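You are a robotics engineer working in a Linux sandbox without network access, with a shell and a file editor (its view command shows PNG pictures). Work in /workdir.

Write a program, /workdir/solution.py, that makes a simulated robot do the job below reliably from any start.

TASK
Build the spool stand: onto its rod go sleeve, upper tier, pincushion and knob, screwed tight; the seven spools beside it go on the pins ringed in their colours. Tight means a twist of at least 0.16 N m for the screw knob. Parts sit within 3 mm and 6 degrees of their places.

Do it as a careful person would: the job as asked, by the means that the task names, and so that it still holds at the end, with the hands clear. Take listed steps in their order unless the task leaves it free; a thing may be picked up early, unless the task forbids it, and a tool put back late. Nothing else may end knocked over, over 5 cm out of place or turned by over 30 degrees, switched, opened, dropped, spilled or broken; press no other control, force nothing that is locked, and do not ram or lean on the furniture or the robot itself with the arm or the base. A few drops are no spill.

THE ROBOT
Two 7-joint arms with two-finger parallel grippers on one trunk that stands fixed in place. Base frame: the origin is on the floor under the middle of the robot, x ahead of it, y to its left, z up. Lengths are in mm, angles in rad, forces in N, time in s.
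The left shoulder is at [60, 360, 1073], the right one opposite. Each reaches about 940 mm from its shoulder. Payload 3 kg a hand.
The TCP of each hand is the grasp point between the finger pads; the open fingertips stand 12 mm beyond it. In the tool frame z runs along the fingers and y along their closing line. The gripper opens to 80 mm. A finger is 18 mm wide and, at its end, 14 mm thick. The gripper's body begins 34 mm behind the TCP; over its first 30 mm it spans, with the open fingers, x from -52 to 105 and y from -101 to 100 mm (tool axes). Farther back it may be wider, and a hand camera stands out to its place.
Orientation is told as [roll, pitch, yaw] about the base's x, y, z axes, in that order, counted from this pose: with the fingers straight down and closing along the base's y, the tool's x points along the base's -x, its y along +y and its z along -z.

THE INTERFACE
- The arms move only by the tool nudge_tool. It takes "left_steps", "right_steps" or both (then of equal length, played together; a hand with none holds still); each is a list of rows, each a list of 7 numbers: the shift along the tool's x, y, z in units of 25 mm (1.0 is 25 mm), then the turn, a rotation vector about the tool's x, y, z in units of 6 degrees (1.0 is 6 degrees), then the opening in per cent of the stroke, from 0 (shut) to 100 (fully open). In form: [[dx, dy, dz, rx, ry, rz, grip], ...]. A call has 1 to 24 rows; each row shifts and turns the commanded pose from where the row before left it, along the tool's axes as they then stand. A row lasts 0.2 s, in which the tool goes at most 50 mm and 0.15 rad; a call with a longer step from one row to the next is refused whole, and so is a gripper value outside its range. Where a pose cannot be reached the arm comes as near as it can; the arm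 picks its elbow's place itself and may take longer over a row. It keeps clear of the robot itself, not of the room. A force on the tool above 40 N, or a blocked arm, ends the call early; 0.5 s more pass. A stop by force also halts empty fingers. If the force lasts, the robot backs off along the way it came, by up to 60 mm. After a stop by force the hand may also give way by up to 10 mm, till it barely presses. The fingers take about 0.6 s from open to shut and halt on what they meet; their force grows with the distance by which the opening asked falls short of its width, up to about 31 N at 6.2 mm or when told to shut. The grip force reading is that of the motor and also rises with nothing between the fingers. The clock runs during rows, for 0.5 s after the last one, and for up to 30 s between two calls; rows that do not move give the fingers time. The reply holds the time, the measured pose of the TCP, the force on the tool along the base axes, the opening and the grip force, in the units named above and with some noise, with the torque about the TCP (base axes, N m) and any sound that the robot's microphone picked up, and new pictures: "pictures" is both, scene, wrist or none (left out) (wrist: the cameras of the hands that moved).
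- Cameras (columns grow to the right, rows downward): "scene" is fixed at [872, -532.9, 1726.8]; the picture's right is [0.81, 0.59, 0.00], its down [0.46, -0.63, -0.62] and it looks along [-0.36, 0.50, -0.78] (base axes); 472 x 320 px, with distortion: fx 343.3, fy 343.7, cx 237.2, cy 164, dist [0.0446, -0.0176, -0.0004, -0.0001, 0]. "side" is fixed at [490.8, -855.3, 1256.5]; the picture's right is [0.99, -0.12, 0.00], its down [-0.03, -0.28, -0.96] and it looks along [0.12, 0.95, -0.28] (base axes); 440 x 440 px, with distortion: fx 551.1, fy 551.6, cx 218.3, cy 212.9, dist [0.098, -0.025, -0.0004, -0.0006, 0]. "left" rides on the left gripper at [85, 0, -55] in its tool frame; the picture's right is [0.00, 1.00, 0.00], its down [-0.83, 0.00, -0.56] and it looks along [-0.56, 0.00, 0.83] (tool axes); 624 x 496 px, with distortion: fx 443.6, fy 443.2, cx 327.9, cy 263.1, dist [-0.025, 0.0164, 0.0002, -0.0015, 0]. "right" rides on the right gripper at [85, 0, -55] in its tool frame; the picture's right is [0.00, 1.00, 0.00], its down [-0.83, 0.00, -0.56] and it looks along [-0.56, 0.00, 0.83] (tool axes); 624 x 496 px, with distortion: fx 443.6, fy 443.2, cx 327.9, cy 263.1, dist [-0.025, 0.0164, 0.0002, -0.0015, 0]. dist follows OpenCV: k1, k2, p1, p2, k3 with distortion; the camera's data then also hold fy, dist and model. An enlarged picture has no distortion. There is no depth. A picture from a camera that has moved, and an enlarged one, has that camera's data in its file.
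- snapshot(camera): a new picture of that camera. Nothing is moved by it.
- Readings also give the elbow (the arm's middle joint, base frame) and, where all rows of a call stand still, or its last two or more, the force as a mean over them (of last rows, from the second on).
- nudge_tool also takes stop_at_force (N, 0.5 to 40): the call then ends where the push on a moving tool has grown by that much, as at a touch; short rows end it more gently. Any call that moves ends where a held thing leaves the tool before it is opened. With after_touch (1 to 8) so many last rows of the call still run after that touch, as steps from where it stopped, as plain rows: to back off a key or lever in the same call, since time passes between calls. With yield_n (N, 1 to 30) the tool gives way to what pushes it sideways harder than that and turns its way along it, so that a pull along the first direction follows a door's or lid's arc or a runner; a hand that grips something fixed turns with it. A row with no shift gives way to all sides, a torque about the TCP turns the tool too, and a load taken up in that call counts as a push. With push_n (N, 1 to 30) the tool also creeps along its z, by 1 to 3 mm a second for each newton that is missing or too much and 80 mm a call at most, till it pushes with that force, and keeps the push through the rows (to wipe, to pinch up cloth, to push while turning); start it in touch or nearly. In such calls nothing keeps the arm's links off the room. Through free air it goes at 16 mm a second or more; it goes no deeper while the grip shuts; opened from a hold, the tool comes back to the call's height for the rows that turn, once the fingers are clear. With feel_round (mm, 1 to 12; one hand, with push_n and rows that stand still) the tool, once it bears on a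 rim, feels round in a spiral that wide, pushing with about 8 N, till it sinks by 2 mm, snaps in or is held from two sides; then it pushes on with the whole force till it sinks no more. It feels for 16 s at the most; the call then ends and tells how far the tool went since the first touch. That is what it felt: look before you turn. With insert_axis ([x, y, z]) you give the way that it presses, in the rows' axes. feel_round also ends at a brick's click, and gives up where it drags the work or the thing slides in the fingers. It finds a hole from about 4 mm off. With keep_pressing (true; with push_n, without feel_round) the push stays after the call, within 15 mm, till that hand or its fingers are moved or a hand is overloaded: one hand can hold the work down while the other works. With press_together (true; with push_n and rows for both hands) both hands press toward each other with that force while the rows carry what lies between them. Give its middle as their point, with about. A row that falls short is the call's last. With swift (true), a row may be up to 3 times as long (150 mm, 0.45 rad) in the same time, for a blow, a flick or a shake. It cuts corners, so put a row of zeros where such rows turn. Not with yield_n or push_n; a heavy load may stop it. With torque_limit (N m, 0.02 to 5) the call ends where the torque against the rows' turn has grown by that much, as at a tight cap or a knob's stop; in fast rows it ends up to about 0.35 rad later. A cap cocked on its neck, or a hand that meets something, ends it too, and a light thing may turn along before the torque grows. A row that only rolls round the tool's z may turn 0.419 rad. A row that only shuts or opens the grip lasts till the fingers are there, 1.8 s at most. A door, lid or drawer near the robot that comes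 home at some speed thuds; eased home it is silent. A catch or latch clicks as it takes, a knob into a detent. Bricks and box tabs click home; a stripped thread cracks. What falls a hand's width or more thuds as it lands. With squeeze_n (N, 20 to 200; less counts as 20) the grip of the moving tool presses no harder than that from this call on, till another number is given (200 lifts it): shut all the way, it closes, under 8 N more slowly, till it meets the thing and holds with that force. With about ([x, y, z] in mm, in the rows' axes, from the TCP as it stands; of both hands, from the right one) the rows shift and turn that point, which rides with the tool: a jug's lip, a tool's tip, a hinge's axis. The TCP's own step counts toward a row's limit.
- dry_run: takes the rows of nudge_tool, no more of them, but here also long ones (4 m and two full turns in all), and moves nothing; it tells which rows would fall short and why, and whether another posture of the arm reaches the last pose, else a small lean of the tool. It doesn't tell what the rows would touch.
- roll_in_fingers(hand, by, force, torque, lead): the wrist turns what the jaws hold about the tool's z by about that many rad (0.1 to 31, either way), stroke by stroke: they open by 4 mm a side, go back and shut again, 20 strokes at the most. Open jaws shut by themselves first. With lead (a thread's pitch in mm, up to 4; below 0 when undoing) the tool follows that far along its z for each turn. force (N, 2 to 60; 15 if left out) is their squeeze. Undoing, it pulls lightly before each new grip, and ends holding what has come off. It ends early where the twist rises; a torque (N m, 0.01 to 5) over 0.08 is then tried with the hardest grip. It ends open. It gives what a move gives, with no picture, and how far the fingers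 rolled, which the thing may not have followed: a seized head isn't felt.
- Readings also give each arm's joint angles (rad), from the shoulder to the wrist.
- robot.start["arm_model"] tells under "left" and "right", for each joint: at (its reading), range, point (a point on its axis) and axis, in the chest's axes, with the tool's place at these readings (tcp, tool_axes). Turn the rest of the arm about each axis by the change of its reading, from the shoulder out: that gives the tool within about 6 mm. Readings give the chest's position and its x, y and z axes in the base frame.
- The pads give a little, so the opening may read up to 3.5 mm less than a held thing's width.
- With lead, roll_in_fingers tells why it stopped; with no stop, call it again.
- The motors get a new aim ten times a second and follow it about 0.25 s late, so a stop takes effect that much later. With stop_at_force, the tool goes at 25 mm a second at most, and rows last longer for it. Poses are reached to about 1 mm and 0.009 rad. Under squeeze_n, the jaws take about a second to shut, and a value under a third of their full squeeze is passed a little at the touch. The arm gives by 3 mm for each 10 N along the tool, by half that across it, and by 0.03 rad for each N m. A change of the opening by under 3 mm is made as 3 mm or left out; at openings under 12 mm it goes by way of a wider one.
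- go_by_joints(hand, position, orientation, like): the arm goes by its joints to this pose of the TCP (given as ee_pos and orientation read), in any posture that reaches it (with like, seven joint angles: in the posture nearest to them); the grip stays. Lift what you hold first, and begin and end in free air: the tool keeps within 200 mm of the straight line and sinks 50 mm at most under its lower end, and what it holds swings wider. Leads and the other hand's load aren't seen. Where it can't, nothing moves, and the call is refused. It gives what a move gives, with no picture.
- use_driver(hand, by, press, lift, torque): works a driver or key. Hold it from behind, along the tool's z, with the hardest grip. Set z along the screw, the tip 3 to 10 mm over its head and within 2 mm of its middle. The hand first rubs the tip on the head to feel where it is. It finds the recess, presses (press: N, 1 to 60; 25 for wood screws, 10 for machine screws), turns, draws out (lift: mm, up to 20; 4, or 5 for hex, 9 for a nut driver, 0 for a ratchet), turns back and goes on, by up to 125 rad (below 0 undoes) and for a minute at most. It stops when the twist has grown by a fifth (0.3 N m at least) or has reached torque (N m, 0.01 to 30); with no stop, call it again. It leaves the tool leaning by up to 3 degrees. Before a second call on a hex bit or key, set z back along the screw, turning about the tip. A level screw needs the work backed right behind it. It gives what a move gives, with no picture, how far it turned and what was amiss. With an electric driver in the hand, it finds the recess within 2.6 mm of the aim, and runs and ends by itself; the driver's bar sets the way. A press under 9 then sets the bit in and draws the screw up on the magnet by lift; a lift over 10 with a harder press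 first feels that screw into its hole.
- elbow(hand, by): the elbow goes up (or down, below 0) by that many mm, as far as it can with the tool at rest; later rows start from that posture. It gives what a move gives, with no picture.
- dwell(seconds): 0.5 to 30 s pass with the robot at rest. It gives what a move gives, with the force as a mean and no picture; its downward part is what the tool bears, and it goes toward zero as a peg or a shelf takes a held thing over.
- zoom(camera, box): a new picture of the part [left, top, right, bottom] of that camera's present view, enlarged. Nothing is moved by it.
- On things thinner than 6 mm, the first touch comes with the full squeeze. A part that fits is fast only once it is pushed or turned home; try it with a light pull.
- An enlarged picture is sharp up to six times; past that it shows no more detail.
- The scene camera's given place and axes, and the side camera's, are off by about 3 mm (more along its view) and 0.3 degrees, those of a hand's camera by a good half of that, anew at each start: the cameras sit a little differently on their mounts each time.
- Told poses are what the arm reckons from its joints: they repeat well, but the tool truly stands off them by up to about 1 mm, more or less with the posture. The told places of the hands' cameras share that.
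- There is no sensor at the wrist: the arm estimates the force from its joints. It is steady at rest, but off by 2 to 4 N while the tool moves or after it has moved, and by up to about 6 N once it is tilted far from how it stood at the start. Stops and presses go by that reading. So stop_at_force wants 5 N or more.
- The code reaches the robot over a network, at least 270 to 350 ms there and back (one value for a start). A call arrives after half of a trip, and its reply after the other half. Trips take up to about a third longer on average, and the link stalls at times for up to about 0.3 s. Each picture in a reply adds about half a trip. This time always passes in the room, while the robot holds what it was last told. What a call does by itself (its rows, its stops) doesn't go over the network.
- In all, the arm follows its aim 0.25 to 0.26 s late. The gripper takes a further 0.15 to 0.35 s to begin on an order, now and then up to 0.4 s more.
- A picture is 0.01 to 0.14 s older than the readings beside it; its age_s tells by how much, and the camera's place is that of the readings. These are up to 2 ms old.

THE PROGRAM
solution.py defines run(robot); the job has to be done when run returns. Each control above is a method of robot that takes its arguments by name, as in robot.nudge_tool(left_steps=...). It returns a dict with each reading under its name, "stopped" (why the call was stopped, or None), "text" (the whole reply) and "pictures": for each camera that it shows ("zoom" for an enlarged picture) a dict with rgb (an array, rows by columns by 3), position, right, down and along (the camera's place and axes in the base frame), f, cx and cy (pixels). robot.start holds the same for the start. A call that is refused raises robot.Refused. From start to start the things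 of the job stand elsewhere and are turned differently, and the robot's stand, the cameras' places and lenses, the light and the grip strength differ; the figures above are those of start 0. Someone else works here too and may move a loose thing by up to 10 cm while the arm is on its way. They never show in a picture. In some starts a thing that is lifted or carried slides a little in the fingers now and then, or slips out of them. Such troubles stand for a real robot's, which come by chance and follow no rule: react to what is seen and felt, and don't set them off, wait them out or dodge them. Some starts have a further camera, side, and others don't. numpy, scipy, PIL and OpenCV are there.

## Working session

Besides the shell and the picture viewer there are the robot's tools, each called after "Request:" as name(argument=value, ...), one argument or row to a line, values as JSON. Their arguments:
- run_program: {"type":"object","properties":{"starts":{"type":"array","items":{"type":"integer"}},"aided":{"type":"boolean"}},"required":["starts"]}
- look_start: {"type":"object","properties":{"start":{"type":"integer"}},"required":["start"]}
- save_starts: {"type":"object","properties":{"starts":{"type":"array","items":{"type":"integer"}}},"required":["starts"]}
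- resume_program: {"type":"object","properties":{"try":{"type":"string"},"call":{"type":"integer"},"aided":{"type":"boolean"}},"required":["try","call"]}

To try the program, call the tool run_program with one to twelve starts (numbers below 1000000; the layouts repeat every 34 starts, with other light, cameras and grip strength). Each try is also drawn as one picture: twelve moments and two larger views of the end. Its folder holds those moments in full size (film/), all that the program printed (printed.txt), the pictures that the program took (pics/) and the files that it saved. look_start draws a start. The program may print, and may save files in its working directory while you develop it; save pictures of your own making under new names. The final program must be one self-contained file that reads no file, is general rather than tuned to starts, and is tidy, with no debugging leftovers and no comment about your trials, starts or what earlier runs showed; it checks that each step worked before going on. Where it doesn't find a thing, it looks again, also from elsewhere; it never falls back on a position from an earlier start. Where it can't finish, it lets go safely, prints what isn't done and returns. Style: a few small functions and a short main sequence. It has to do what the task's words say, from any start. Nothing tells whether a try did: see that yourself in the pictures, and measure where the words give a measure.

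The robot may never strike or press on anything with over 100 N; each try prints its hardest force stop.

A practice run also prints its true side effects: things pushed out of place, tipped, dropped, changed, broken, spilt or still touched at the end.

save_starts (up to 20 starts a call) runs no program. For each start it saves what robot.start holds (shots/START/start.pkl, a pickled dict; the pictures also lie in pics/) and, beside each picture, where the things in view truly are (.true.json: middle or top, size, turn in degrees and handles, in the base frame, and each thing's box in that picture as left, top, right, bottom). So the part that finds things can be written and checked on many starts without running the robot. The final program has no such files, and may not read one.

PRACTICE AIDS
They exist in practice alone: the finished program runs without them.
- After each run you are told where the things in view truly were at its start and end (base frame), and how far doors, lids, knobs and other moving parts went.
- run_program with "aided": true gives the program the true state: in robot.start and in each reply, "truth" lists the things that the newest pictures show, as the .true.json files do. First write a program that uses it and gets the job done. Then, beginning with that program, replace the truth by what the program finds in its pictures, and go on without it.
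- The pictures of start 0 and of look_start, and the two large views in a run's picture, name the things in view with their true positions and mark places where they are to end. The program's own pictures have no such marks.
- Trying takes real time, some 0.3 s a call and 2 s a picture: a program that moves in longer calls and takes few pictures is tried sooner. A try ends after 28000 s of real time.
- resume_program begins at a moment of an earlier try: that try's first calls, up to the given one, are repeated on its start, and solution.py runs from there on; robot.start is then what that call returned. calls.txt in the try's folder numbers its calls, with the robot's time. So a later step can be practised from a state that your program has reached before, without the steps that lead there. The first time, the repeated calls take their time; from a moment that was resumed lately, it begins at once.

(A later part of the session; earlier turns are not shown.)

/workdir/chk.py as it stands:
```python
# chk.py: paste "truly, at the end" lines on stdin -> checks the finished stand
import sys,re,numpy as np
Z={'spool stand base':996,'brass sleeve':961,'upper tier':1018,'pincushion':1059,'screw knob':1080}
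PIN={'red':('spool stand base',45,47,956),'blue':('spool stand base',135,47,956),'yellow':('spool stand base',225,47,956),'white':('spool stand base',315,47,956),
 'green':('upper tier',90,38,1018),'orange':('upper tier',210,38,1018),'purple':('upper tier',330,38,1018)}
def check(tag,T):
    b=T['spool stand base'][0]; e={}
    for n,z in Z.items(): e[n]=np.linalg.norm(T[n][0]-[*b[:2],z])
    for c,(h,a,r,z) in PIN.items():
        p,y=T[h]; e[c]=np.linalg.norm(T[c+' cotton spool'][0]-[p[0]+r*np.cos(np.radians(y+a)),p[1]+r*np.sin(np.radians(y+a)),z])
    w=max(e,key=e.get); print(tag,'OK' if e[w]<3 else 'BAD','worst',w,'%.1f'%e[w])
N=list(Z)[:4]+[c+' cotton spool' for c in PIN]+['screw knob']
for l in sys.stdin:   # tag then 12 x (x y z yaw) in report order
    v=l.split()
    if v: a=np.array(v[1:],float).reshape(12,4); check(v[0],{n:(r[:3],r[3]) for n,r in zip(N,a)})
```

Request:
run_program(
  starts=[286,304,275,279,283,285,289,293,300,303,291,277],
)

```text
start 286: the program ran to its end; ended at 1266 s after 460 calls; force stops 0; side effects: none; picture: runs/031_start286/film.png
truly, at the start (base frame, mm): spool stand base middle [779.0, -12.0, 996.0], turned -1.0 degrees; brass sleeve middle [659.0, -292.0, 937.0], turned 167.0 degrees; upper tier middle [776.0, -258.0, 940.0], turned 101.0 degrees; pincushion middle [663.0, -161.0, 921.0], turned -2.0 degrees; red cotton spool middle [636.0, 183.0, 932.0], turned -80.0 degrees; blue cotton spool middle [659.0, 4.0, 932.0], turned -170.0 degrees; yellow cotton spool middle [641.0, 318.0, 932.0], turned 164.0 degrees; white cotton spool middle [789.0, 113.0, 932.0], turned -126.0 degrees; green cotton spool middle [700.0, 202.0, 932.0], turned -28.0 degrees; orange cotton spool middle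 [716.0, 108.0, 932.0], turned 158.0 degrees; purple cotton spool middle [826.0, 219.0, 932.0], turned 101.0 degrees; screw knob middle [765.0, -126.0, 919.0], turned -69.0 degrees; tester contact middle [910.0, -216.0, 943.0], slid to -0.0 (shut 0.0, open 22.0); cell tester middle [930.0, -180.0, 926.0], turned -90.0 degrees; thread reel middle [920.0, -330.0, 936.0], turned -90.0 degrees; vacuum pump knob middle [970.0, 80.0, 1103.0], slid to -0.0 (shut 0.0, open 42.0)
truly, at the end (base frame, mm): spool stand base middle [741.0, -31.0, 996.0], turned -5.0 degrees; brass sleeve middle [742.0, -31.0, 961.0], turned 163.0 degrees; upper tier middle [741.0, -30.0, 1018.0], turned 84.0 degrees; pincushion middle [741.0, -31.0, 1059.0], turned -15.0 degrees; red cotton spool middle [777.0, -1.0, 956.0], turned -143.0 degrees; blue cotton spool middle [711.0, 5.0, 956.0], turned 170.0 degrees; yellow cotton spool middle [706.0, -61.0, 956.0], turned 160.0 degrees; white cotton spool middle [771.0, -67.0, 956.0], turned -41.0 degrees; green cotton spool middle [703.0, -26.0, 1018.0], turned -32.0 degrees; orange cotton spool middle [757.0, -65.0, 1018.0], turned -80.0 degrees; purple cotton spool middle [764.0, 1.0, 1018.0], turned 11.0 degrees; screw knob middle [741.0, -31.0, 1080.0], turned -171.0 degrees
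truly, parts that move: tester contact slides from 0 (shut) to 22 (open) mm: -0 at the start, -0 to -0 on the way, -0 at the end; vacuum pump knob slides from 0 (shut) to 42 (open) mm: -0 at the start, -0 to -0 on the way, -0 at the end; bobbin winder crank turns from 0 (shut) to 360 (open) degrees: 0 at the start, 0 to 0 on the way, 0 at the end; vacuum treat jar lid turns from 0 (shut) to 100 (open) degrees: -0 at the start, -0 to -0 on the way, -0 at the end; winder bobbin cup turns from 0 (shut) to 360 (open) degrees: 0 at the start, 0 to 0 on the way, 0 at the end; vacuum release button slides from 0 (shut) to 3 (open) mm: -0 at the start, -0 to -0 on the way, -0 at the end; thread drawer slides from 0 (shut) to 361 (open) mm: 0 at the start, 0 to 0 on the way, 0 at the end
Setback: the fingers missed the tier
The stand is built and its knob is tight.

start 304: the program ran to its end; ended at 1029 s after 382 calls; force stops 0; side effects: none; picture: runs/031_start304/film.png
truly, at the start (base frame, mm): spool stand base middle [794.0, 80.0, 996.0], turned 107.0 degrees; brass sleeve middle [771.0, -88.0, 937.0], turned -18.0 degrees; upper tier middle [683.0, -111.0, 940.0], turned -95.0 degrees; pincushion middle [782.0, -246.0, 921.0], turned 150.0 degrees; red cotton spool middle [610.0, 264.0, 932.0], turned -67.0 degrees; blue cotton spool middle [624.0, 192.0, 932.0], turned 144.0 degrees; yellow cotton spool middle [750.0, 210.0, 932.0], turned 171.0 degrees; white cotton spool middle [870.0, 218.0, 932.0], turned -122.0 degrees; green cotton spool middle [679.0, 338.0, 932.0], turned 154.0 degrees; orange cotton spool middle [644.0, 64.0, 932.0], turned 35.0 degrees; purple cotton spool middle [696.0, 221.0, 932.0], turned 179.0 degrees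; screw knob middle [716.0, -255.0, 919.0], turned -4.0 degrees
truly, at the end (base frame, mm): spool stand base middle [752.0, 77.0, 996.0], turned 102.0 degrees; brass sleeve middle [752.0, 78.0, 961.0], turned -23.0 degrees; upper tier middle [752.0, 78.0, 1018.0], turned -145.0 degrees; pincushion middle [752.0, 78.0, 1059.0], turned 142.0 degrees; red cotton spool middle [713.0, 102.0, 956.0], turned -79.0 degrees; blue cotton spool middle [727.0, 38.0, 956.0], turned 147.0 degrees; yellow cotton spool middle [791.0, 52.0, 956.0], turned -128.0 degrees; white cotton spool middle [778.0, 117.0, 956.0], turned -154.0 degrees; green cotton spool middle [775.0, 47.0, 1018.0], turned 151.0 degrees; orange cotton spool middle [768.0, 113.0, 1018.0], turned -44.0 degrees; purple cotton spool middle [714.0, 74.0, 1018.0], turned -179.0 degrees; screw knob middle [752.0, 77.0, 1080.0], turned -9.0 degrees
truly, parts that move: bobbin winder crank turns from 0 (shut) to 360 (open) degrees: 0 at the start, 0 to 0 on the way, 0 at the end; vacuum pump knob slides from 0 (shut) to 42 (open) mm: -0 at the start, -0 to -0 on the way, -0 at the end; vacuum treat jar lid turns from 0 (shut) to 100 (open) degrees: -0 at the start, -0 to -0 on the way, -0 at the end; vacuum release button slides from 0 (shut) to 3 (open) mm: -0 at the start, -0 to -0 on the way, -0 at the end; tester contact slides from 0 (shut) to 22 (open) mm: -0 at the start, -0 to -0 on the way, -0 at the end; thread drawer slides from 0 (shut) to 361 (open) mm: 0 at the start, 0 to 0 on the way, 0 at the end; winder bobbin cup turns from 0 (shut) to 360 (open) degrees: 0 at the start, 0 to 0 on the way, 0 at the end
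The stand is built and its knob is tight.

start 275: the program ran to its end; ended at 900 s after 347 calls; force stops 0; side effects: none; picture: runs/031_start275/film.png
truly, at the start (base frame, mm): spool stand base middle [606.0, -73.0, 996.0], turned -11.0 degrees; brass sleeve middle [676.0, -220.0, 937.0], turned -9.0 degrees; upper tier middle [721.0, -365.0, 940.0], turned -164.0 degrees; pincushion middle [604.0, -343.0, 921.0], turned -160.0 degrees; red cotton spool middle [584.0, 136.0, 932.0], turned -64.0 degrees; blue cotton spool middle [677.0, 47.0, 932.0], turned -15.0 degrees; yellow cotton spool middle [565.0, 190.0, 932.0], turned -8.0 degrees; white cotton spool middle [805.0, 126.0, 932.0], turned 85.0 degrees; green cotton spool middle [667.0, 208.0, 932.0], turned -33.0 degrees; orange cotton spool middle [600.0, 58.0, 932.0], turned 148.0 degrees; purple cotton spool middle [796.0, 67.0, 932.0], turned -172.0 degrees; screw knob middle [765.0, -79.0, 919.0], turned -104.0 degrees
truly, at the end (base frame, mm): spool stand base middle [606.0, -73.0, 996.0], turned -11.0 degrees; brass sleeve middle [606.0, -73.0, 961.0], turned -9.0 degrees; upper tier middle [606.0, -73.0, 1018.0], turned -157.0 degrees; pincushion middle [606.0, -73.0, 1059.0], turned -160.0 degrees; red cotton spool middle [644.0, -47.0, 956.0], turned -79.0 degrees; blue cotton spool middle [580.0, -34.0, 956.0], turned -40.0 degrees; yellow cotton spool middle [567.0, -99.0, 956.0], turned -23.0 degrees; white cotton spool middle [632.0, -112.0, 956.0], turned -27.0 degrees; green cotton spool middle [620.0, -107.0, 1018.0], turned -36.0 degrees; orange cotton spool middle [629.0, -42.0, 1018.0], turned 149.0 degrees; purple cotton spool middle [568.0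, -69.0, 1018.0], turned -173.0 degrees; screw knob middle [606.0, -73.0, 1080.0], turned -126.0 degrees
truly, parts that move: bobbin winder crank turns from 0 (shut) to 360 (open) degrees: 0 at the start, 0 to 0 on the way, 0 at the end; vacuum pump knob slides from 0 (shut) to 42 (open) mm: -0 at the start, -0 to -0 on the way, -0 at the end; winder bobbin cup turns from 0 (shut) to 360 (open) degrees: 0 at the start, 0 to 0 on the way, 0 at the end; vacuum treat jar lid turns from 0 (shut) to 100 (open) degrees: -0 at the start, -0 to -0 on the way, -0 at the end; vacuum release button slides from 0 (shut) to 3 (open) mm: -0 at the start, -0 to -0 on the way, -0 at the end; tester contact slides from 0 (shut) to 22 (open) mm: -0 at the start, -0 to -0 on the way, -0 at the end; thread drawer slides from 0 (shut) to 361 (open) mm: 0 at the start, 0 to 0 on the way, 0 at the end
The stand is built and its knob is tight.

start 279: the program ran to its end; ended at 1079 s after 403 calls; force stops 0; side effects: none; picture: runs/031_start279/film.png
truly, at the start (base frame, mm): spool stand base middle [663.0, 26.0, 996.0], turned -160.0 degrees; brass sleeve middle [768.0, -256.0, 937.0], turned -161.0 degrees; upper tier middle [715.0, -135.0, 940.0], turned -90.0 degrees; pincushion middle [598.0, -142.0, 921.0], turned 179.0 degrees; red cotton spool middle [566.0, 148.0, 932.0], turned 173.0 degrees; blue cotton spool middle [672.0, 152.0, 932.0], turned -92.0 degrees; yellow cotton spool middle [606.0, 343.0, 932.0], turned -85.0 degrees; white cotton spool middle [743.0, 183.0, 932.0], turned 153.0 degrees; green cotton spool middle [576.0, 395.0, 932.0], turned 89.0 degrees; orange cotton spool middle [591.0, 235.0, 932.0], turned -15.0 degrees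; purple cotton spool middle [678.0, 230.0, 932.0], turned 7.0 degrees; screw knob middle [645.0, -251.0, 919.0], turned -160.0 degrees; bobbin winder crank middle [825.0, 380.0, 961.0], turned to 0.0 degrees (shut 0.0, open 360.0); tester contact middle [860.0, -166.0, 943.0], slid to -0.0 (shut 0.0, open 22.0); thread reel middle [870.0, -280.0, 936.0], turned -90.0 degrees; cell tester middle [880.0, -130.0, 926.0], turned -90.0 degrees
truly, at the end (base frame, mm): spool stand base middle [664.0, 26.0, 996.0], turned -163.0 degrees; brass sleeve middle [663.0, 26.0, 961.0], turned -149.0 degrees; upper tier middle [664.0, 26.0, 1018.0], turned -154.0 degrees; pincushion middle [664.0, 26.0, 1059.0], turned 176.0 degrees; red cotton spool middle [642.0, -15.0, 956.0], turned -175.0 degrees; blue cotton spool middle [705.0, 4.0, 956.0], turned -6.0 degrees; yellow cotton spool middle [685.0, 67.0, 956.0], turned -104.0 degrees; white cotton spool middle [622.0, 48.0, 956.0], turned 157.0 degrees; green cotton spool middle [681.0, -7.0, 1018.0], turned 85.0 degrees; orange cotton spool middle [685.0, 58.0, 1018.0], turned 36.0 degrees; purple cotton spool middle [626.0, 30.0, 1018.0], turned 3.0 degrees; screw knob middle [664.0, 26.0, 1080.0], turned -161.0 degrees
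truly, parts that move: bobbin winder crank turns from 0 (shut) to 360 (open) degrees: 0 at the start, 0 to 0 on the way, 0 at the end; tester contact slides from 0 (shut) to 22 (open) mm: -0 at the start, -0 to -0 on the way, -0 at the end; vacuum pump knob slides from 0 (shut) to 42 (open) mm: -0 at the start, -0 to -0 on the way, -0 at the end; vacuum treat jar lid turns from 0 (shut) to 100 (open) degrees: -0 at the start, -0 to -0 on the way, -0 at the end; winder bobbin cup turns from 0 (shut) to 360 (open) degrees: 0 at the start, 0 to 0 on the way, 0 at the end; vacuum release button slides from 0 (shut) to 3 (open) mm: -0 at the start, -0 to -0 on the way, -0 at the end; thread drawer slides from 0 (shut) to 361 (open) mm: 0 at the start, 0 to 0 on the way, 0 at the end; button drawer slides from 0 (shut) to 361 (open) mm: 0 at the start, 0 to 0 on the way, 0 at the end
Setback: the fingers missed the white spool
The stand is built and its knob is tight.

start 283: the program ran to its end; ended at 929 s after 346 calls; force stops 0; side effects: none; picture: runs/031_start283/film.png
truly, at the start (base frame, mm): spool stand base middle [672.0, -46.0, 996.0], turned 114.0 degrees; brass sleeve middle [828.0, -26.0, 937.0], turned -75.0 degrees; upper tier middle [777.0, -231.0, 940.0], turned -12.0 degrees; pincushion middle [669.0, -345.0, 921.0], turned -23.0 degrees; red cotton spool middle [685.0, 250.0, 932.0], turned -36.0 degrees; blue cotton spool middle [764.0, 145.0, 932.0], turned 177.0 degrees; yellow cotton spool middle [615.0, 215.0, 932.0], turned 96.0 degrees; white cotton spool middle [851.0, 165.0, 932.0], turned -53.0 degrees; green cotton spool middle [789.0, 330.0, 932.0], turned -54.0 degrees; orange cotton spool middle [653.0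, 133.0, 932.0], turned 180.0 degrees; purple cotton spool middle [773.0, 215.0, 932.0], turned 155.0 degrees; screw knob middle [622.0, -182.0, 919.0], turned -174.0 degrees; bobbin winder crank middle [875.0, 330.0, 961.0], turned to 0.0 degrees (shut 0.0, open 360.0); winder bobbin cup middle [945.0, 295.0, 958.0], turned to 0.0 degrees (shut 0.0, open 360.0); vacuum pump knob middle [970.0, 80.0, 1103.0], slid to -0.0 (shut 0.0, open 42.0); tester contact middle [910.0, -216.0, 943.0], slid to -0.0 (shut 0.0, open 22.0)
truly, at the end (base frame, mm): spool stand base middle [672.0, -46.0, 996.0], turned 114.0 degrees; brass sleeve middle [672.0, -47.0, 961.0], turned -76.0 degrees; upper tier middle [672.0, -47.0, 1018.0], turned -34.0 degrees; pincushion middle [672.0, -47.0, 1059.0], turned -23.0 degrees; red cotton spool middle [629.0, -30.0, 956.0], turned -36.0 degrees; blue cotton spool middle [656.0, -90.0, 956.0], turned -176.0 degrees; yellow cotton spool middle [716.0, -64.0, 956.0], turned -176.0 degrees; white cotton spool middle [690.0, -3.0, 956.0], turned -68.0 degrees; green cotton spool middle [693.0, -15.0, 1018.0], turned -9.0 degrees; orange cotton spool middle [635.0, -44.0, 1018.0], turned 180.0 degrees; purple cotton spool middle [689.0, -82.0, 1018.0], turned 141.0 degrees; screw knob middle [672.0, -46.0, 1080.0], turned 164.0 degrees
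truly, parts that move: bobbin winder crank turns from 0 (shut) to 360 (open) degrees: 0 at the start, 0 to 0 on the way, 0 at the end; winder bobbin cup turns from 0 (shut) to 360 (open) degrees: 0 at the start, 0 to 0 on the way, 0 at the end; vacuum pump knob slides from 0 (shut) to 42 (open) mm: -0 at the start, -0 to -0 on the way, -0 at the end; tester contact slides from 0 (shut) to 22 (open) mm: -0 at the start, -0 to -0 on the way, -0 at the end; vacuum treat jar lid turns from 0 (shut) to 100 (open) degrees: -0 at the start, -0 to -0 on the way, -0 at the end; vacuum release button slides from 0 (shut) to 3 (open) mm: -0 at the start, -0 to -0 on the way, -0 at the end; thread drawer slides from 0 (shut) to 361 (open) mm: 0 at the start, 0 to 0 on the way, 0 at the end
The stand is built and its knob is tight.

start 285: the program ran to its end; ended at 932 s after 356 calls; force stops 0; side effects: none; picture: runs/031_start285/film.png
truly, at the start (base frame, mm): spool stand base middle [712.0, -193.0, 996.0], turned 83.0 degrees; brass sleeve middle [653.0, -345.0, 937.0], turned -83.0 degrees; upper tier middle [703.0, -458.0, 940.0], turned 42.0 degrees; pincushion middle [572.0, -193.0, 921.0], turned 111.0 degrees; red cotton spool middle [569.0, 14.0, 932.0], turned 154.0 degrees; blue cotton spool middle [727.0, -83.0, 932.0], turned -179.0 degrees; yellow cotton spool middle [577.0, 153.0, 932.0], turned -144.0 degrees; white cotton spool middle [767.0, 38.0, 932.0], turned 81.0 degrees; green cotton spool middle [686.0, 154.0, 932.0], turned -64.0 degrees; orange cotton spool middle [668.0, -44.0, 932.0], turned -165.0 degrees; purple cotton spool middle [695.0, 24.0, 932.0], turned -83.0 degrees; screw knob middle [574.0, -264.0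, 919.0], turned 40.0 degrees; bobbin winder crank middle [825.0, 180.0, 961.0], turned to 0.0 degrees (shut 0.0, open 360.0); winder bobbin cup middle [895.0, 145.0, 958.0], turned to 0.0 degrees (shut 0.0, open 360.0); vacuum pump knob middle [920.0, -70.0, 1103.0], slid to -0.0 (shut 0.0, open 42.0)
truly, at the end (base frame, mm): spool stand base middle [712.0, -193.0, 996.0], turned 83.0 degrees; brass sleeve middle [711.0, -193.0, 961.0], turned -51.0 degrees; upper tier middle [712.0, -192.0, 1018.0], turned 66.0 degrees; pincushion middle [712.0, -193.0, 1059.0], turned 111.0 degrees; red cotton spool middle [683.0, -156.0, 956.0], turned 130.0 degrees; blue cotton spool middle [676.0, -222.0, 956.0], turned 114.0 degrees; yellow cotton spool middle [740.0, -229.0, 956.0], turned -93.0 degrees; white cotton spool middle [748.0, -164.0, 956.0], turned -9.0 degrees; green cotton spool middle [677.0, -177.0, 1018.0], turned -65.0 degrees; orange cotton spool middle [716.0, -230.0, 1018.0], turned 173.0 degrees; purple cotton spool middle [743.0, -170.0, 1018.0], turned -45.0 degrees; screw knob middle [712.0, -193.0, 1080.0], turned 41.0 degrees
truly, parts that move: bobbin winder crank turns from 0 (shut) to 360 (open) degrees: 0 at the start, 0 to 0 on the way, 0 at the end; winder bobbin cup turns from 0 (shut) to 360 (open) degrees: 0 at the start, 0 to 0 on the way, 0 at the end; vacuum pump knob slides from 0 (shut) to 42 (open) mm: -0 at the start, -0 to -0 on the way, -0 at the end; vacuum treat jar lid turns from 0 (shut) to 100 (open) degrees: -0 at the start, -0 to -0 on the way, -0 at the end; vacuum release button slides from 0 (shut) to 3 (open) mm: -0 at the start, -0 to -0 on the way, -0 at the end; tester contact slides from 0 (shut) to 22 (open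) mm: -0 at the start, -0 to -0 on the way, -0 at the end; thread drawer slides from 0 (shut) to 361 (open) mm: 0 at the start, 0 to 0 on the way, 0 at the end
The stand is built and its knob is tight.

start 289: the program ran to its end; ended at 952 s after 358 calls; force stops 1, the hardest at 40 N; side effects: none; picture: runs/031_start289/film.png
truly, at the start (base frame, mm): spool stand base middle [667.0, -54.0, 996.0], turned -83.0 degrees; brass sleeve middle [791.0, -367.0, 937.0], turned -62.0 degrees; upper tier middle [734.0, -210.0, 940.0], turned -87.0 degrees; pincushion middle [673.0, -430.0, 921.0], turned 75.0 degrees; red cotton spool middle [601.0, 116.0, 932.0], turned 148.0 degrees; blue cotton spool middle [783.0, 17.0, 932.0], turned 142.0 degrees; yellow cotton spool middle [553.0, 240.0, 932.0], turned -140.0 degrees; white cotton spool middle [781.0, 137.0, 932.0], turned -175.0 degrees; green cotton spool middle [724.0, 252.0, 932.0], turned 162.0 degrees; orange cotton spool middle [551.0, 27.0, 932.0], turned -62.0 degrees; purple cotton spool middle [673.0, 148.0, 932.0], turned -178.0 degrees; screw knob middle [595.0, -200.0, 919.0], turned 113.0 degrees; tester contact middle [860.0, -266.0, 943.0], slid to -0.0 (shut 0.0, open 22.0); bobbin winder crank middle [825.0, 280.0, 961.0], turned to 0.0 degrees (shut 0.0, open 360.0); thread reel middle [870.0, -380.0, 936.0], turned -90.0 degrees; cell tester middle [880.0, -230.0, 926.0], turned -90.0 degrees
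truly, at the end (base frame, mm): spool stand base middle [667.0, -54.0, 996.0], turned -85.0 degrees; brass sleeve middle [667.0, -54.0, 961.0], turned -26.0 degrees; upper tier middle [667.0, -54.0, 1018.0], turned -156.0 degrees; pincushion middle [667.0, -53.0, 1059.0], turned 74.0 degrees; red cotton spool middle [703.0, -84.0, 956.0], turned -120.0 degrees; blue cotton spool middle [697.0, -18.0, 956.0], turned 59.0 degrees; yellow cotton spool middle [631.0, -24.0, 956.0], turned -171.0 degrees; white cotton spool middle [637.0, -90.0, 956.0], turned -175.0 degrees; green cotton spool middle [683.0, -89.0, 1018.0], turned -148.0 degrees; orange cotton spool middle [689.0, -23.0, 1018.0], turned -21.0 degrees; purple cotton spool middle [630.0, -49.0, 1018.0], turned 179.0 degrees; screw knob middle [667.0, -54.0, 1080.0], turned 108.0 degrees
truly, parts that move: tester contact slides from 0 (shut) to 22 (open) mm: -0 at the start, -0 to -0 on the way, -0 at the end; bobbin winder crank turns from 0 (shut) to 360 (open) degrees: 0 at the start, 0 to 0 on the way, 0 at the end; winder bobbin cup turns from 0 (shut) to 360 (open) degrees: 0 at the start, 0 to 0 on the way, 0 at the end; vacuum pump knob slides from 0 (shut) to 42 (open) mm: -0 at the start, -0 to -0 on the way, -0 at the end; vacuum treat jar lid turns from 0 (shut) to 100 (open) degrees: -0 at the start, -0 to -0 on the way, -0 at the end; vacuum release button slides from 0 (shut) to 3 (open) mm: -0 at the start, -0 to -0 on the way, -0 at the end; thread drawer slides from 0 (shut) to 361 (open) mm: 0 at the start, 0 to 0 on the way, 0 at the end; button drawer slides from 0 (shut) to 361 (open) mm: 0 at the start, 0 to 0 on the way, 0 at the end
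The stand is built and its knob is tight.

start 293: the program ran to its end; ended at 1111 s after 421 calls; force stops 0; side effects: none; picture: runs/031_start293/film.png
truly, at the start (base frame, mm): spool stand base middle [504.0, 408.0, 996.0], turned 125.0 degrees; brass sleeve middle [409.0, 476.0, 937.0], turned 25.0 degrees; upper tier middle [639.0, 313.0, 940.0], turned -48.0 degrees; pincushion middle [698.0, 171.0, 921.0], turned 5.0 degrees; red cotton spool middle [383.0, 513.0, 932.0], turned 144.0 degrees; blue cotton spool middle [575.0, 593.0, 932.0], turned 53.0 degrees; yellow cotton spool middle [304.0, 528.0, 932.0], turned -64.0 degrees; white cotton spool middle [512.0, 579.0, 932.0], turned 57.0 degrees; green cotton spool middle [252.0, 691.0, 932.0], turned -55.0 degrees; orange cotton spool middle [339.0, 468.0, 932.0], turned 83.0 degrees; purple cotton spool middle [407.0, 611.0, 932.0], turned -67.0 degrees; screw knob middle [713.0, 395.0, 919.0], turned -21.0 degrees; vacuum pump knob middle [629.0, 672.0, 1103.0], slid to -0.0 (shut 0.0, open 42.0); vacuum treat jar lid middle [628.0, 671.0, 1035.0], turned to -0.0 degrees (shut 0.0, open 100.0); vacuum release button middle [656.0, 645.0, 1035.0], slid to -0.0 (shut 0.0, open 3.0); bobbin winder crank middle [385.0, 781.0, 961.0], turned to 0.0 degrees (shut 0.0, open 360.0)
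truly, at the end (base frame, mm): spool stand base middle [504.0, 407.0, 996.0], turned 118.0 degrees; brass sleeve middle [504.0, 407.0, 961.0], turned 27.0 degrees; upper tier middle [504.0, 407.0, 1018.0], turned -115.0 degrees; pincushion middle [504.0, 407.0, 1059.0], turned -1.0 degrees; red cotton spool middle [458.0, 421.0, 956.0], turned -20.0 degrees; blue cotton spool middle [491.0, 362.0, 956.0], turned 159.0 degrees; yellow cotton spool middle [550.0, 393.0, 956.0], turned -109.0 degrees; white cotton spool middle [517.0, 452.0, 956.0], turned 6.0 degrees; green cotton spool middle [539.0, 391.0, 1018.0], turned -77.0 degrees; orange cotton spool middle [501.0, 444.0, 1018.0], turned 144.0 degrees; purple cotton spool middle [473.0, 385.0, 1018.0], turned -71.0 degrees; screw knob middle [504.0, 407.0, 1080.0], turned -65.0 degrees
truly, parts that move: vacuum pump knob slides from 0 (shut) to 42 (open) mm: -0 at the start, -0 to -0 on the way, -0 at the end; vacuum treat jar lid turns from 0 (shut) to 100 (open) degrees: -0 at the start, -0 to -0 on the way, -0 at the end; vacuum release button slides from 0 (shut) to 3 (open) mm: -0 at the start, -0 to -0 on the way, -0 at the end; bobbin winder crank turns from 0 (shut) to 360 (open) degrees: 0 at the start, 0 to 0 on the way, 0 at the end; winder bobbin cup turns from 0 (shut) to 360 (open) degrees: 0 at the start, 0 to 0 on the way, 0 at the end; tester contact slides from 0 (shut) to 22 (open) mm: -0 at the start, -0 to -0 on the way, -0 at the end; thread drawer slides from 0 (shut) to 361 (open) mm: 0 at the start, 0 to 0 on the way, 0 at the end; button drawer slides from 0 (shut) to 361 (open) mm: 0 at the start, 0 to 0 on the way, 0 at the end
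Setback: the green spool is not where it was
The stand is built and its knob is tight.

start 300: the program ran to its end; ended at 1116 s after 414 calls; force stops 0; side effects: none; picture: runs/031_start300/film.png
truly, at the start (base frame, mm): spool stand base middle [690.0, -120.0, 996.0], turned -90.0 degrees; brass sleeve middle [586.0, -160.0, 937.0], turned -53.0 degrees; upper tier middle [723.0, -296.0, 940.0], turned -132.0 degrees; pincushion middle [760.0, -449.0, 921.0], turned 112.0 degrees; red cotton spool middle [574.0, -30.0, 932.0], turned 10.0 degrees; blue cotton spool middle [795.0, -68.0, 932.0], turned -116.0 degrees; yellow cotton spool middle [685.0, 49.0, 932.0], turned 147.0 degrees; white cotton spool middle [807.0, 55.0, 932.0], turned 41.0 degrees; green cotton spool middle [670.0, 148.0, 932.0], turned -10.0 degrees; orange cotton spool middle [582.0, -102.0, 932.0], turned -137.0 degrees; purple cotton spool middle [615.0, 76.0, 932.0], turned 125.0 degrees; screw knob middle [816.0, -135.0, 919.0], turned -136.0 degrees; bobbin winder crank middle [825.0, 230.0, 961.0], turned to 0.0 degrees (shut 0.0, open 360.0); vacuum pump knob middle [920.0, -20.0, 1103.0], slid to -0.0 (shut 0.0, open 42.0); tester contact middle [860.0, -316.0, 943.0], slid to -0.0 (shut 0.0, open 22.0); winder bobbin cup middle [895.0, 195.0, 958.0], turned to 0.0 degrees (shut 0.0, open 360.0)
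truly, at the end (base frame, mm): spool stand base middle [690.0, -120.0, 996.0], turned -90.0 degrees; brass sleeve middle [690.0, -120.0, 961.0], turned -46.0 degrees; upper tier middle [690.0, -120.0, 1018.0], turned -156.0 degrees; pincushion middle [690.0, -121.0, 1059.0], turned 111.0 degrees; red cotton spool middle [724.0, -153.0, 956.0], turned 99.0 degrees; blue cotton spool middle [723.0, -86.0, 956.0], turned 162.0 degrees; yellow cotton spool middle [657.0, -87.0, 956.0], turned 126.0 degrees; white cotton spool middle [657.0, -153.0, 956.0], turned 72.0 degrees; green cotton spool middle [706.0, -154.0, 1018.0], turned 79.0 degrees; orange cotton spool middle [712.0, -89.0, 1018.0], turned 148.0 degrees; purple cotton spool middle [653.0, -116.0, 1018.0], turned 125.0 degrees; screw knob middle [690.0, -120.0, 1080.0], turned -135.0 degrees
truly, parts that move: bobbin winder crank turns from 0 (shut) to 360 (open) degrees: 0 at the start, 0 to 0 on the way, 0 at the end; vacuum pump knob slides from 0 (shut) to 42 (open) mm: -0 at the start, -0 to -0 on the way, -0 at the end; tester contact slides from 0 (shut) to 22 (open) mm: -0 at the start, -0 to -0 on the way, -0 at the end; winder bobbin cup turns from 0 (shut) to 360 (open) degrees: 0 at the start, 0 to 0 on the way, 0 at the end; vacuum treat jar lid turns from 0 (shut) to 100 (open) degrees: -0 at the start, -0 to -0 on the way, -0 at the end; vacuum release button slides from 0 (shut) to 3 (open) mm: -0 at the start, -0 to -0 on the way, -0 at the end; thread drawer slides from 0 (shut) to 361 (open) mm: 0 at the start, 0 to 0 on the way, 0 at the end; stud press lever turns from 0 (shut) to 42 (open) degrees: -0 at the start, -0 to -0 on the way, -0 at the end
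Setback: the tier is not where it was
The stand is built and its knob is tight.

start 303: the program ran to its end; ended at 1196 s after 444 calls; force stops 0; side effects: none; picture: runs/031_start303/film.png
truly, at the start (base frame, mm): spool stand base middle [792.0, -85.0, 996.0], turned 160.0 degrees; brass sleeve middle [698.0, -416.0, 937.0], turned 6.0 degrees; upper tier middle [746.0, -259.0, 940.0], turned -96.0 degrees; pincushion middle [630.0, -282.0, 921.0], turned 140.0 degrees; red cotton spool middle [636.0, 161.0, 932.0], turned -4.0 degrees; blue cotton spool middle [768.0, 66.0, 932.0], turned 86.0 degrees; yellow cotton spool middle [743.0, 266.0, 932.0], turned -141.0 degrees; white cotton spool middle [789.0, 134.0, 932.0], turned -24.0 degrees; green cotton spool middle [846.0, 203.0, 932.0], turned -13.0 degrees; orange cotton spool middle [622.0, -110.0, 932.0], turned -76.0 degrees; purple cotton spool middle [637.0, -1.0, 932.0], turned -126.0 degrees; screw knob middle [786.0, -359.0, 919.0], turned -46.0 degrees; bobbin winder crank middle [875.0, 230.0, 961.0], turned to 0.0 degrees (shut 0.0, open 360.0); winder bobbin cup middle [945.0, 195.0, 958.0], turned to 0.0 degrees (shut 0.0, open 360.0); tester contact middle [910.0, -316.0, 943.0], slid to -0.0 (shut 0.0, open 22.0)
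truly, at the end (base frame, mm): spool stand base middle [751.0, -65.0, 996.0], turned 178.0 degrees; brass sleeve middle [751.0, -65.0, 961.0], turned -1.0 degrees; upper tier middle [751.0, -65.0, 1018.0], turned -147.0 degrees; pincushion middle [752.0, -65.0, 1059.0], turned 138.0 degrees; red cotton spool middle [718.0, -97.0, 956.0], turned -1.0 degrees; blue cotton spool middle [783.0, -99.0, 956.0], turned 174.0 degrees; yellow cotton spool middle [785.0, -33.0, 956.0], turned -136.0 degrees; white cotton spool middle [720.0, -31.0, 956.0], turned -33.0 degrees; green cotton spool middle [772.0, -97.0, 1018.0], turned -89.0 degrees; orange cotton spool middle [768.0, -31.0, 1018.0], turned -151.0 degrees; purple cotton spool middle [714.0, -67.0, 1018.0], turned -127.0 degrees; screw knob middle [751.0, -65.0, 1080.0], turned -46.0 degrees
truly, parts that move: bobbin winder crank turns from 0 (shut) to 360 (open) degrees: 0 at the start, 0 to 0 on the way, 0 at the end; winder bobbin cup turns from 0 (shut) to 360 (open) degrees: 0 at the start, 0 to 0 on the way, 0 at the end; tester contact slides from 0 (shut) to 22 (open) mm: -0 at the start, -0 to -0 on the way, -0 at the end; vacuum pump knob slides from 0 (shut) to 42 (open) mm: -0 at the start, -0 to -0 on the way, -0 at the end; vacuum treat jar lid turns from 0 (shut) to 100 (open) degrees: -0 at the start, -0 to -0 on the way, -0 at the end; vacuum release button slides from 0 (shut) to 3 (open) mm: -0 at the start, -0 to -0 on the way, -0 at the end; thread drawer slides from 0 (shut) to 361 (open) mm: 0 at the start, 0 to 0 on the way, 0 at the end
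Setback: the fingers missed the tier
The stand is built and its knob is tight.

start 291: the program ran to its end; ended at 950 s after 347 calls; force stops 0; side effects: none; picture: runs/031_start291/film.png
truly, at the start (base frame, mm): spool stand base middle [733.0, 23.0, 996.0], turned -89.0 degrees; brass sleeve middle [861.0, -30.0, 937.0], turned -39.0 degrees; upper tier middle [741.0, -128.0, 940.0], turned -98.0 degrees; pincushion middle [647.0, -260.0, 921.0], turned 9.0 degrees; red cotton spool middle [658.0, 237.0, 932.0], turned 174.0 degrees; blue cotton spool middle [716.0, 155.0, 932.0], turned 119.0 degrees; yellow cotton spool middle [602.0, 211.0, 932.0], turned -74.0 degrees; white cotton spool middle [808.0, 157.0, 932.0], turned 132.0 degrees; green cotton spool middle [832.0, 240.0, 932.0], turned 64.0 degrees; orange cotton spool middle [612.0, 148.0, 932.0], turned 124.0 degrees; purple cotton spool middle [722.0, 250.0, 932.0], turned -166.0 degrees; screw knob middle [641.0, -102.0, 919.0], turned -170.0 degrees; bobbin winder crank middle [875.0, 380.0, 961.0], turned to 0.0 degrees (shut 0.0, open 360.0); tester contact middle [910.0, -166.0, 943.0], slid to -0.0 (shut 0.0, open 22.0); vacuum pump knob middle [970.0, 130.0, 1103.0], slid to -0.0 (shut 0.0, open 42.0); thread reel middle [920.0, -280.0, 936.0], turned -90.0 degrees
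truly, at the end (base frame, mm): spool stand base middle [729.0, 20.0, 996.0], turned -93.0 degrees; brass sleeve middle [729.0, 20.0, 961.0], turned -44.0 degrees; upper tier middle [729.0, 21.0, 1018.0], turned -147.0 degrees; pincushion middle [729.0, 21.0, 1059.0], turned 11.0 degrees; red cotton spool middle [760.0, -15.0, 956.0], turned -129.0 degrees; blue cotton spool middle [764.0, 51.0, 956.0], turned 116.0 degrees; yellow cotton spool middle [698.0, 55.0, 956.0], turned -55.0 degrees; white cotton spool middle [695.0, -11.0, 956.0], turned 119.0 degrees; green cotton spool middle [750.0, -11.0, 1018.0], turned 22.0 degrees; orange cotton spool middle [746.0, 54.0, 1018.0], turned -179.0 degrees; purple cotton spool middle [691.0, 19.0, 1018.0], turned -171.0 degrees; screw knob middle [729.0, 20.0, 1080.0], turned 179.0 degrees
truly, parts that move: bobbin winder crank turns from 0 (shut) to 360 (open) degrees: 0 at the start, 0 to 0 on the way, 0 at the end; tester contact slides from 0 (shut) to 22 (open) mm: -0 at the start, -0 to -0 on the way, -0 at the end; vacuum pump knob slides from 0 (shut) to 42 (open) mm: -0 at the start, -0 to -0 on the way, -0 at the end; vacuum treat jar lid turns from 0 (shut) to 100 (open) degrees: -0 at the start, -0 to -0 on the way, -0 at the end; vacuum release button slides from 0 (shut) to 3 (open) mm: -0 at the start, -0 to -0 on the way, -0 at the end; thread drawer slides from 0 (shut) to 361 (open) mm: 0 at the start, 0 to 0 on the way, 0 at the end; winder bobbin cup turns from 0 (shut) to 360 (open) degrees: 0 at the start, 0 to 0 on the way, 0 at the end
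The stand is built and its knob is tight.

start 277: the program ran to its end; ended at 1247 s after 438 calls; force stops 1, the hardest at 40 N; side effects: none; picture: runs/031_start277/film.png
truly, at the start (base frame, mm): spool stand base middle [777.0, -75.0, 996.0], turned 179.0 degrees; brass sleeve middle [664.0, -85.0, 937.0], turned 171.0 degrees; upper tier middle [623.0, -224.0, 940.0], turned 2.0 degrees; pincushion middle [745.0, -249.0, 921.0], turned 114.0 degrees; red cotton spool middle [635.0, 11.0, 932.0], turned 12.0 degrees; blue cotton spool middle [807.0, 36.0, 932.0], turned 32.0 degrees; yellow cotton spool middle [629.0, 257.0, 932.0], turned -96.0 degrees; white cotton spool middle [756.0, 102.0, 932.0], turned -116.0 degrees; green cotton spool middle [812.0, 160.0, 932.0], turned 159.0 degrees; orange cotton spool middle [574.0, -10.0, 932.0], turned 11.0 degrees; purple cotton spool middle [654.0, 75.0, 932.0], turned 70.0 degrees; screw knob middle [602.0, -127.0, 919.0], turned 48.0 degrees; bobbin winder crank middle [825.0, 280.0, 961.0], turned to 0.0 degrees (shut 0.0, open 360.0); tester contact middle [860.0, -266.0, 943.0], slid to -0.0 (shut 0.0, open 22.0); thread reel middle [870.0, -380.0, 936.0], turned -90.0 degrees
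truly, at the end (base frame, mm): spool stand base middle [740.0, -89.0, 996.0], turned -161.0 degrees; brass sleeve middle [740.0, -89.0, 961.0], turned 175.0 degrees; upper tier middle [740.0, -88.0, 1018.0], turned -32.0 degrees; pincushion middle [740.0, -88.0, 1059.0], turned 114.0 degrees; red cotton spool middle [719.0, -130.0, 956.0], turned -7.0 degrees; blue cotton spool middle [782.0, -110.0, 956.0], turned 152.0 degrees; yellow cotton spool middle [761.0, -46.0, 956.0], turned 12.0 degrees; white cotton spool middle [698.0, -67.0, 956.0], turned -117.0 degrees; green cotton spool middle [760.0, -56.0, 1018.0], turned 59.0 degrees; orange cotton spool middle [701.0, -87.0, 1018.0], turned 10.0 degrees; purple cotton spool middle [758.0, -122.0, 1018.0], turned 25.0 degrees; screw knob middle [740.0, -89.0, 1080.0], turned 45.0 degrees
truly, parts that move: bobbin winder crank turns from 0 (shut) to 360 (open) degrees: 0 at the start, 0 to 0 on the way, 0 at the end; tester contact slides from 0 (shut) to 22 (open) mm: -0 at the start, -0 to -0 on the way, -0 at the end; winder bobbin cup turns from 0 (shut) to 360 (open) degrees: 0 at the start, 0 to 0 on the way, 0 at the end; vacuum pump knob slides from 0 (shut) to 42 (open) mm: -0 at the start, -0 to -0 on the way, -0 at the end; vacuum treat jar lid turns from 0 (shut) to 100 (open) degrees: -0 at the start, -0 to -0 on the way, -0 at the end; vacuum release button slides from 0 (shut) to 3 (open) mm: -0 at the start, -0 to -0 on the way, -0 at the end; thread drawer slides from 0 (shut) to 361 (open) mm: 0 at the start, 0 to 0 on the way, 0 at the end
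Setback: the red spool is not where it was
The stand is built and its knob is tight.
```

```bash
cd /workdir && cmp solution.py final_031.py && echo same && python chk.py <<'EOF'
286 741 -31 996 -5 742 -31 961 163 741 -30 1018 84 741 -31 1059 -15 777 -1 956 -143 711 5 956 170 706 -61 956 160 771 -67 956 -41 703 -26 1018 -32 757 -65 1018 -80 764 1 1018 11 741 -31 1080 -171
304 752 77 996 102 752 78 961 -23 752 78 1018 -145 752 78 1059 142 713 102 956 -79 727 38 956 147 791 52 956 -128 778 117 956 -154 775 47 1018 151 768 113 1018 -44 714 74 1018 -179 752 77 1080 -9
275 606 -73 996 -11 606 -73 961 -9 606 -73 1018 -157 606 -73 1059 -160 644 -47 956 -79 580 -34 956 -40 567 -99 956 -23 632 -112 956 -27 620 -107 1018 -36 629 -42 1018 149 568 -69 1018 -173 606 -73 1080 -126
279 664 26 996 -163 663 26 961 -149 664 26 1018 -154 664 26 1059 176 642 -15 956 -175 705 4 956 -6 685 67 956 -104 622 48 956 157 681 -7 1018 85 685 58 1018 36 626 30 1018 3 664 26 1080 -161
283 672 -46 996 114 672 -47 961 -76 672 -47 1018 -34 672 -47 1059 -23 629 -30 956 -36 656 -90 956 -176 716 -64 956 -176 690 -3 956 -68 693 -15 1018 -9 635 -44 1018 180 689 -82 1018 141 672 -46 1080 164
285 712 -193 996 83 711 -193 961 -51 712 -192 1018 66 712 -193 1059 111 683 -156 956 130 676 -222 956 114 740 -229 956 -93 748 -164 956 -9 677 -177 1018 -65 716 -230 1018 173 743 -170 1018 -45 712 -193 1080 41
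289 667 -54 996 -85 667 -54 961 -26 667 -54 1018 -156 667 -53 1059 74 703 -84 956 -120 697 -18 956 59 631 -24 956 -171 637 -90 956 -175 683 -89 1018 -148 689 -23 1018 -21 630 -49 1018 179 667 -54 1080 108
293 504 407 996 118 504 407 961 27 504 407 1018 -115 504 407 1059 -1 458 421 956 -20 491 362 956 159 550 393 956 -109 517 452 956 6 539 391 1018 -77 501 444 1018 144 473 385 1018 -71 504 407 1080 -65
300 690 -120 996 -90 690 -120 961 -46 690 -120 1018 -156 690 -121 1059 111 724 -153 956 99 723 -86 956 162 657 -87 956 126 657 -153 956 72 706 -154 1018 79 712 -89 1018 148 653 -116 1018 125 690 -120 1080 -135
303 751 -65 996 178 751 -65 961 -1 751 -65 1018 -147 752 -65 1059 138 718 -97 956 -1 783 -99 956 174 785 -33 956 -136 720 -31 956 -33 772 -97 1018 -89 768 -31 1018 -151 714 -67 1018 -127 751 -65 1080 -46
291 729 20 996 -93 729 20 961 -44 729 21 1018 -147 729 21 1059 11 760 -15 956 -129 764 51 956 116 698 55 956 -55 695 -11 956 119 750 -11 1018 22 746 54 1018 -179 691 19 1018 -171 729 20 1080 179
277 740 -89 996 -161 740 -89 961 175 740 -88 1018 -32 740 -88 1059 114 719 -130 956 -7 782 -110 956 152 761 -46 956 12 698 -67 956 -117 760 -56 1018 59 701 -87 1018 10 758 -122 1018 25 740 -89 1080 45
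EOF
for s in 289 277; do echo == $s; ls runs/031_start$s; grep -n -i "force\b\|stopp" runs/031_start$s/calls.txt | grep -v stop_at_force | head; tail -25 runs/031_start$s/calls.txt | cut -c1-220; done
```

```text
same
286 OK worst yellow 1.0
304 OK worst green 1.2
275 OK worst green 1.3
279 OK worst purple 1.4
283 OK worst white 1.5
285 OK worst yellow 1.4
289 OK worst purple 1.3
293 OK worst red 1.1
300 OK worst pincushion 1.0
303 OK worst red 1.4
291 OK worst white 1.0
277 OK worst white 1.4
== 289
calls.txt
film
film.png
pics
printed.txt
solution.py
334 853.9 s roll_in_fingers
335 904.9 s roll_in_fingers
336 907.5 s nudge_tool
337 909.4 s nudge_tool
338 911.4 s nudge_tool
339 912.7 s nudge_tool
340 914.0 s nudge_tool
341 915.2 s nudge_tool
342 916.5 s nudge_tool
343 917.6 s nudge_tool
344 918.8 s nudge_tool
345 920.1 s nudge_tool
346 921.3 s nudge_tool
347 922.5 s nudge_tool
348 923.7 s nudge_tool
349 924.9 s nudge_tool
350 926.1 s nudge_tool
351 927.4 s nudge_tool
352 939.5 s roll_in_fingers
353 940.9 s nudge_tool
354 942.3 s nudge_tool
355 943.3 s nudge_tool
356 949.1 s nudge_tool
357 951.4 s go_by_joints
358 951.8 s snapshot
== 277
calls.txt
film
film.png
pics
printed.txt
solution.py
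414 1161.7 s roll_in_fingers
415 1211.2 s roll_in_fingers
416 1214.1 s nudge_tool
417 1215.5 s nudge_tool
418 1217.6 s nudge_tool
419 1218.9 s nudge_tool
420 1220.2 s nudge_tool
421 1221.5 s nudge_tool
422 1222.9 s nudge_tool
423 1224.2 s nudge_tool
424 1225.5 s nudge_tool
425 1226.8 s nudge_tool
426 1228.1 s nudge_tool
427 1229.4 s nudge_tool
428 1230.7 s nudge_tool
429 1232.0 s nudge_tool
430 1233.3 s nudge_tool
431 1234.6 s nudge_tool
432 1235.7 s roll_in_fingers
433 1236.9 s nudge_tool
434 1238.3 s nudge_tool
435 1239.5 s nudge_tool
436 1245.0 s nudge_tool
437 1246.6 s go_by_joints
438 1247.0 s snapshot
```

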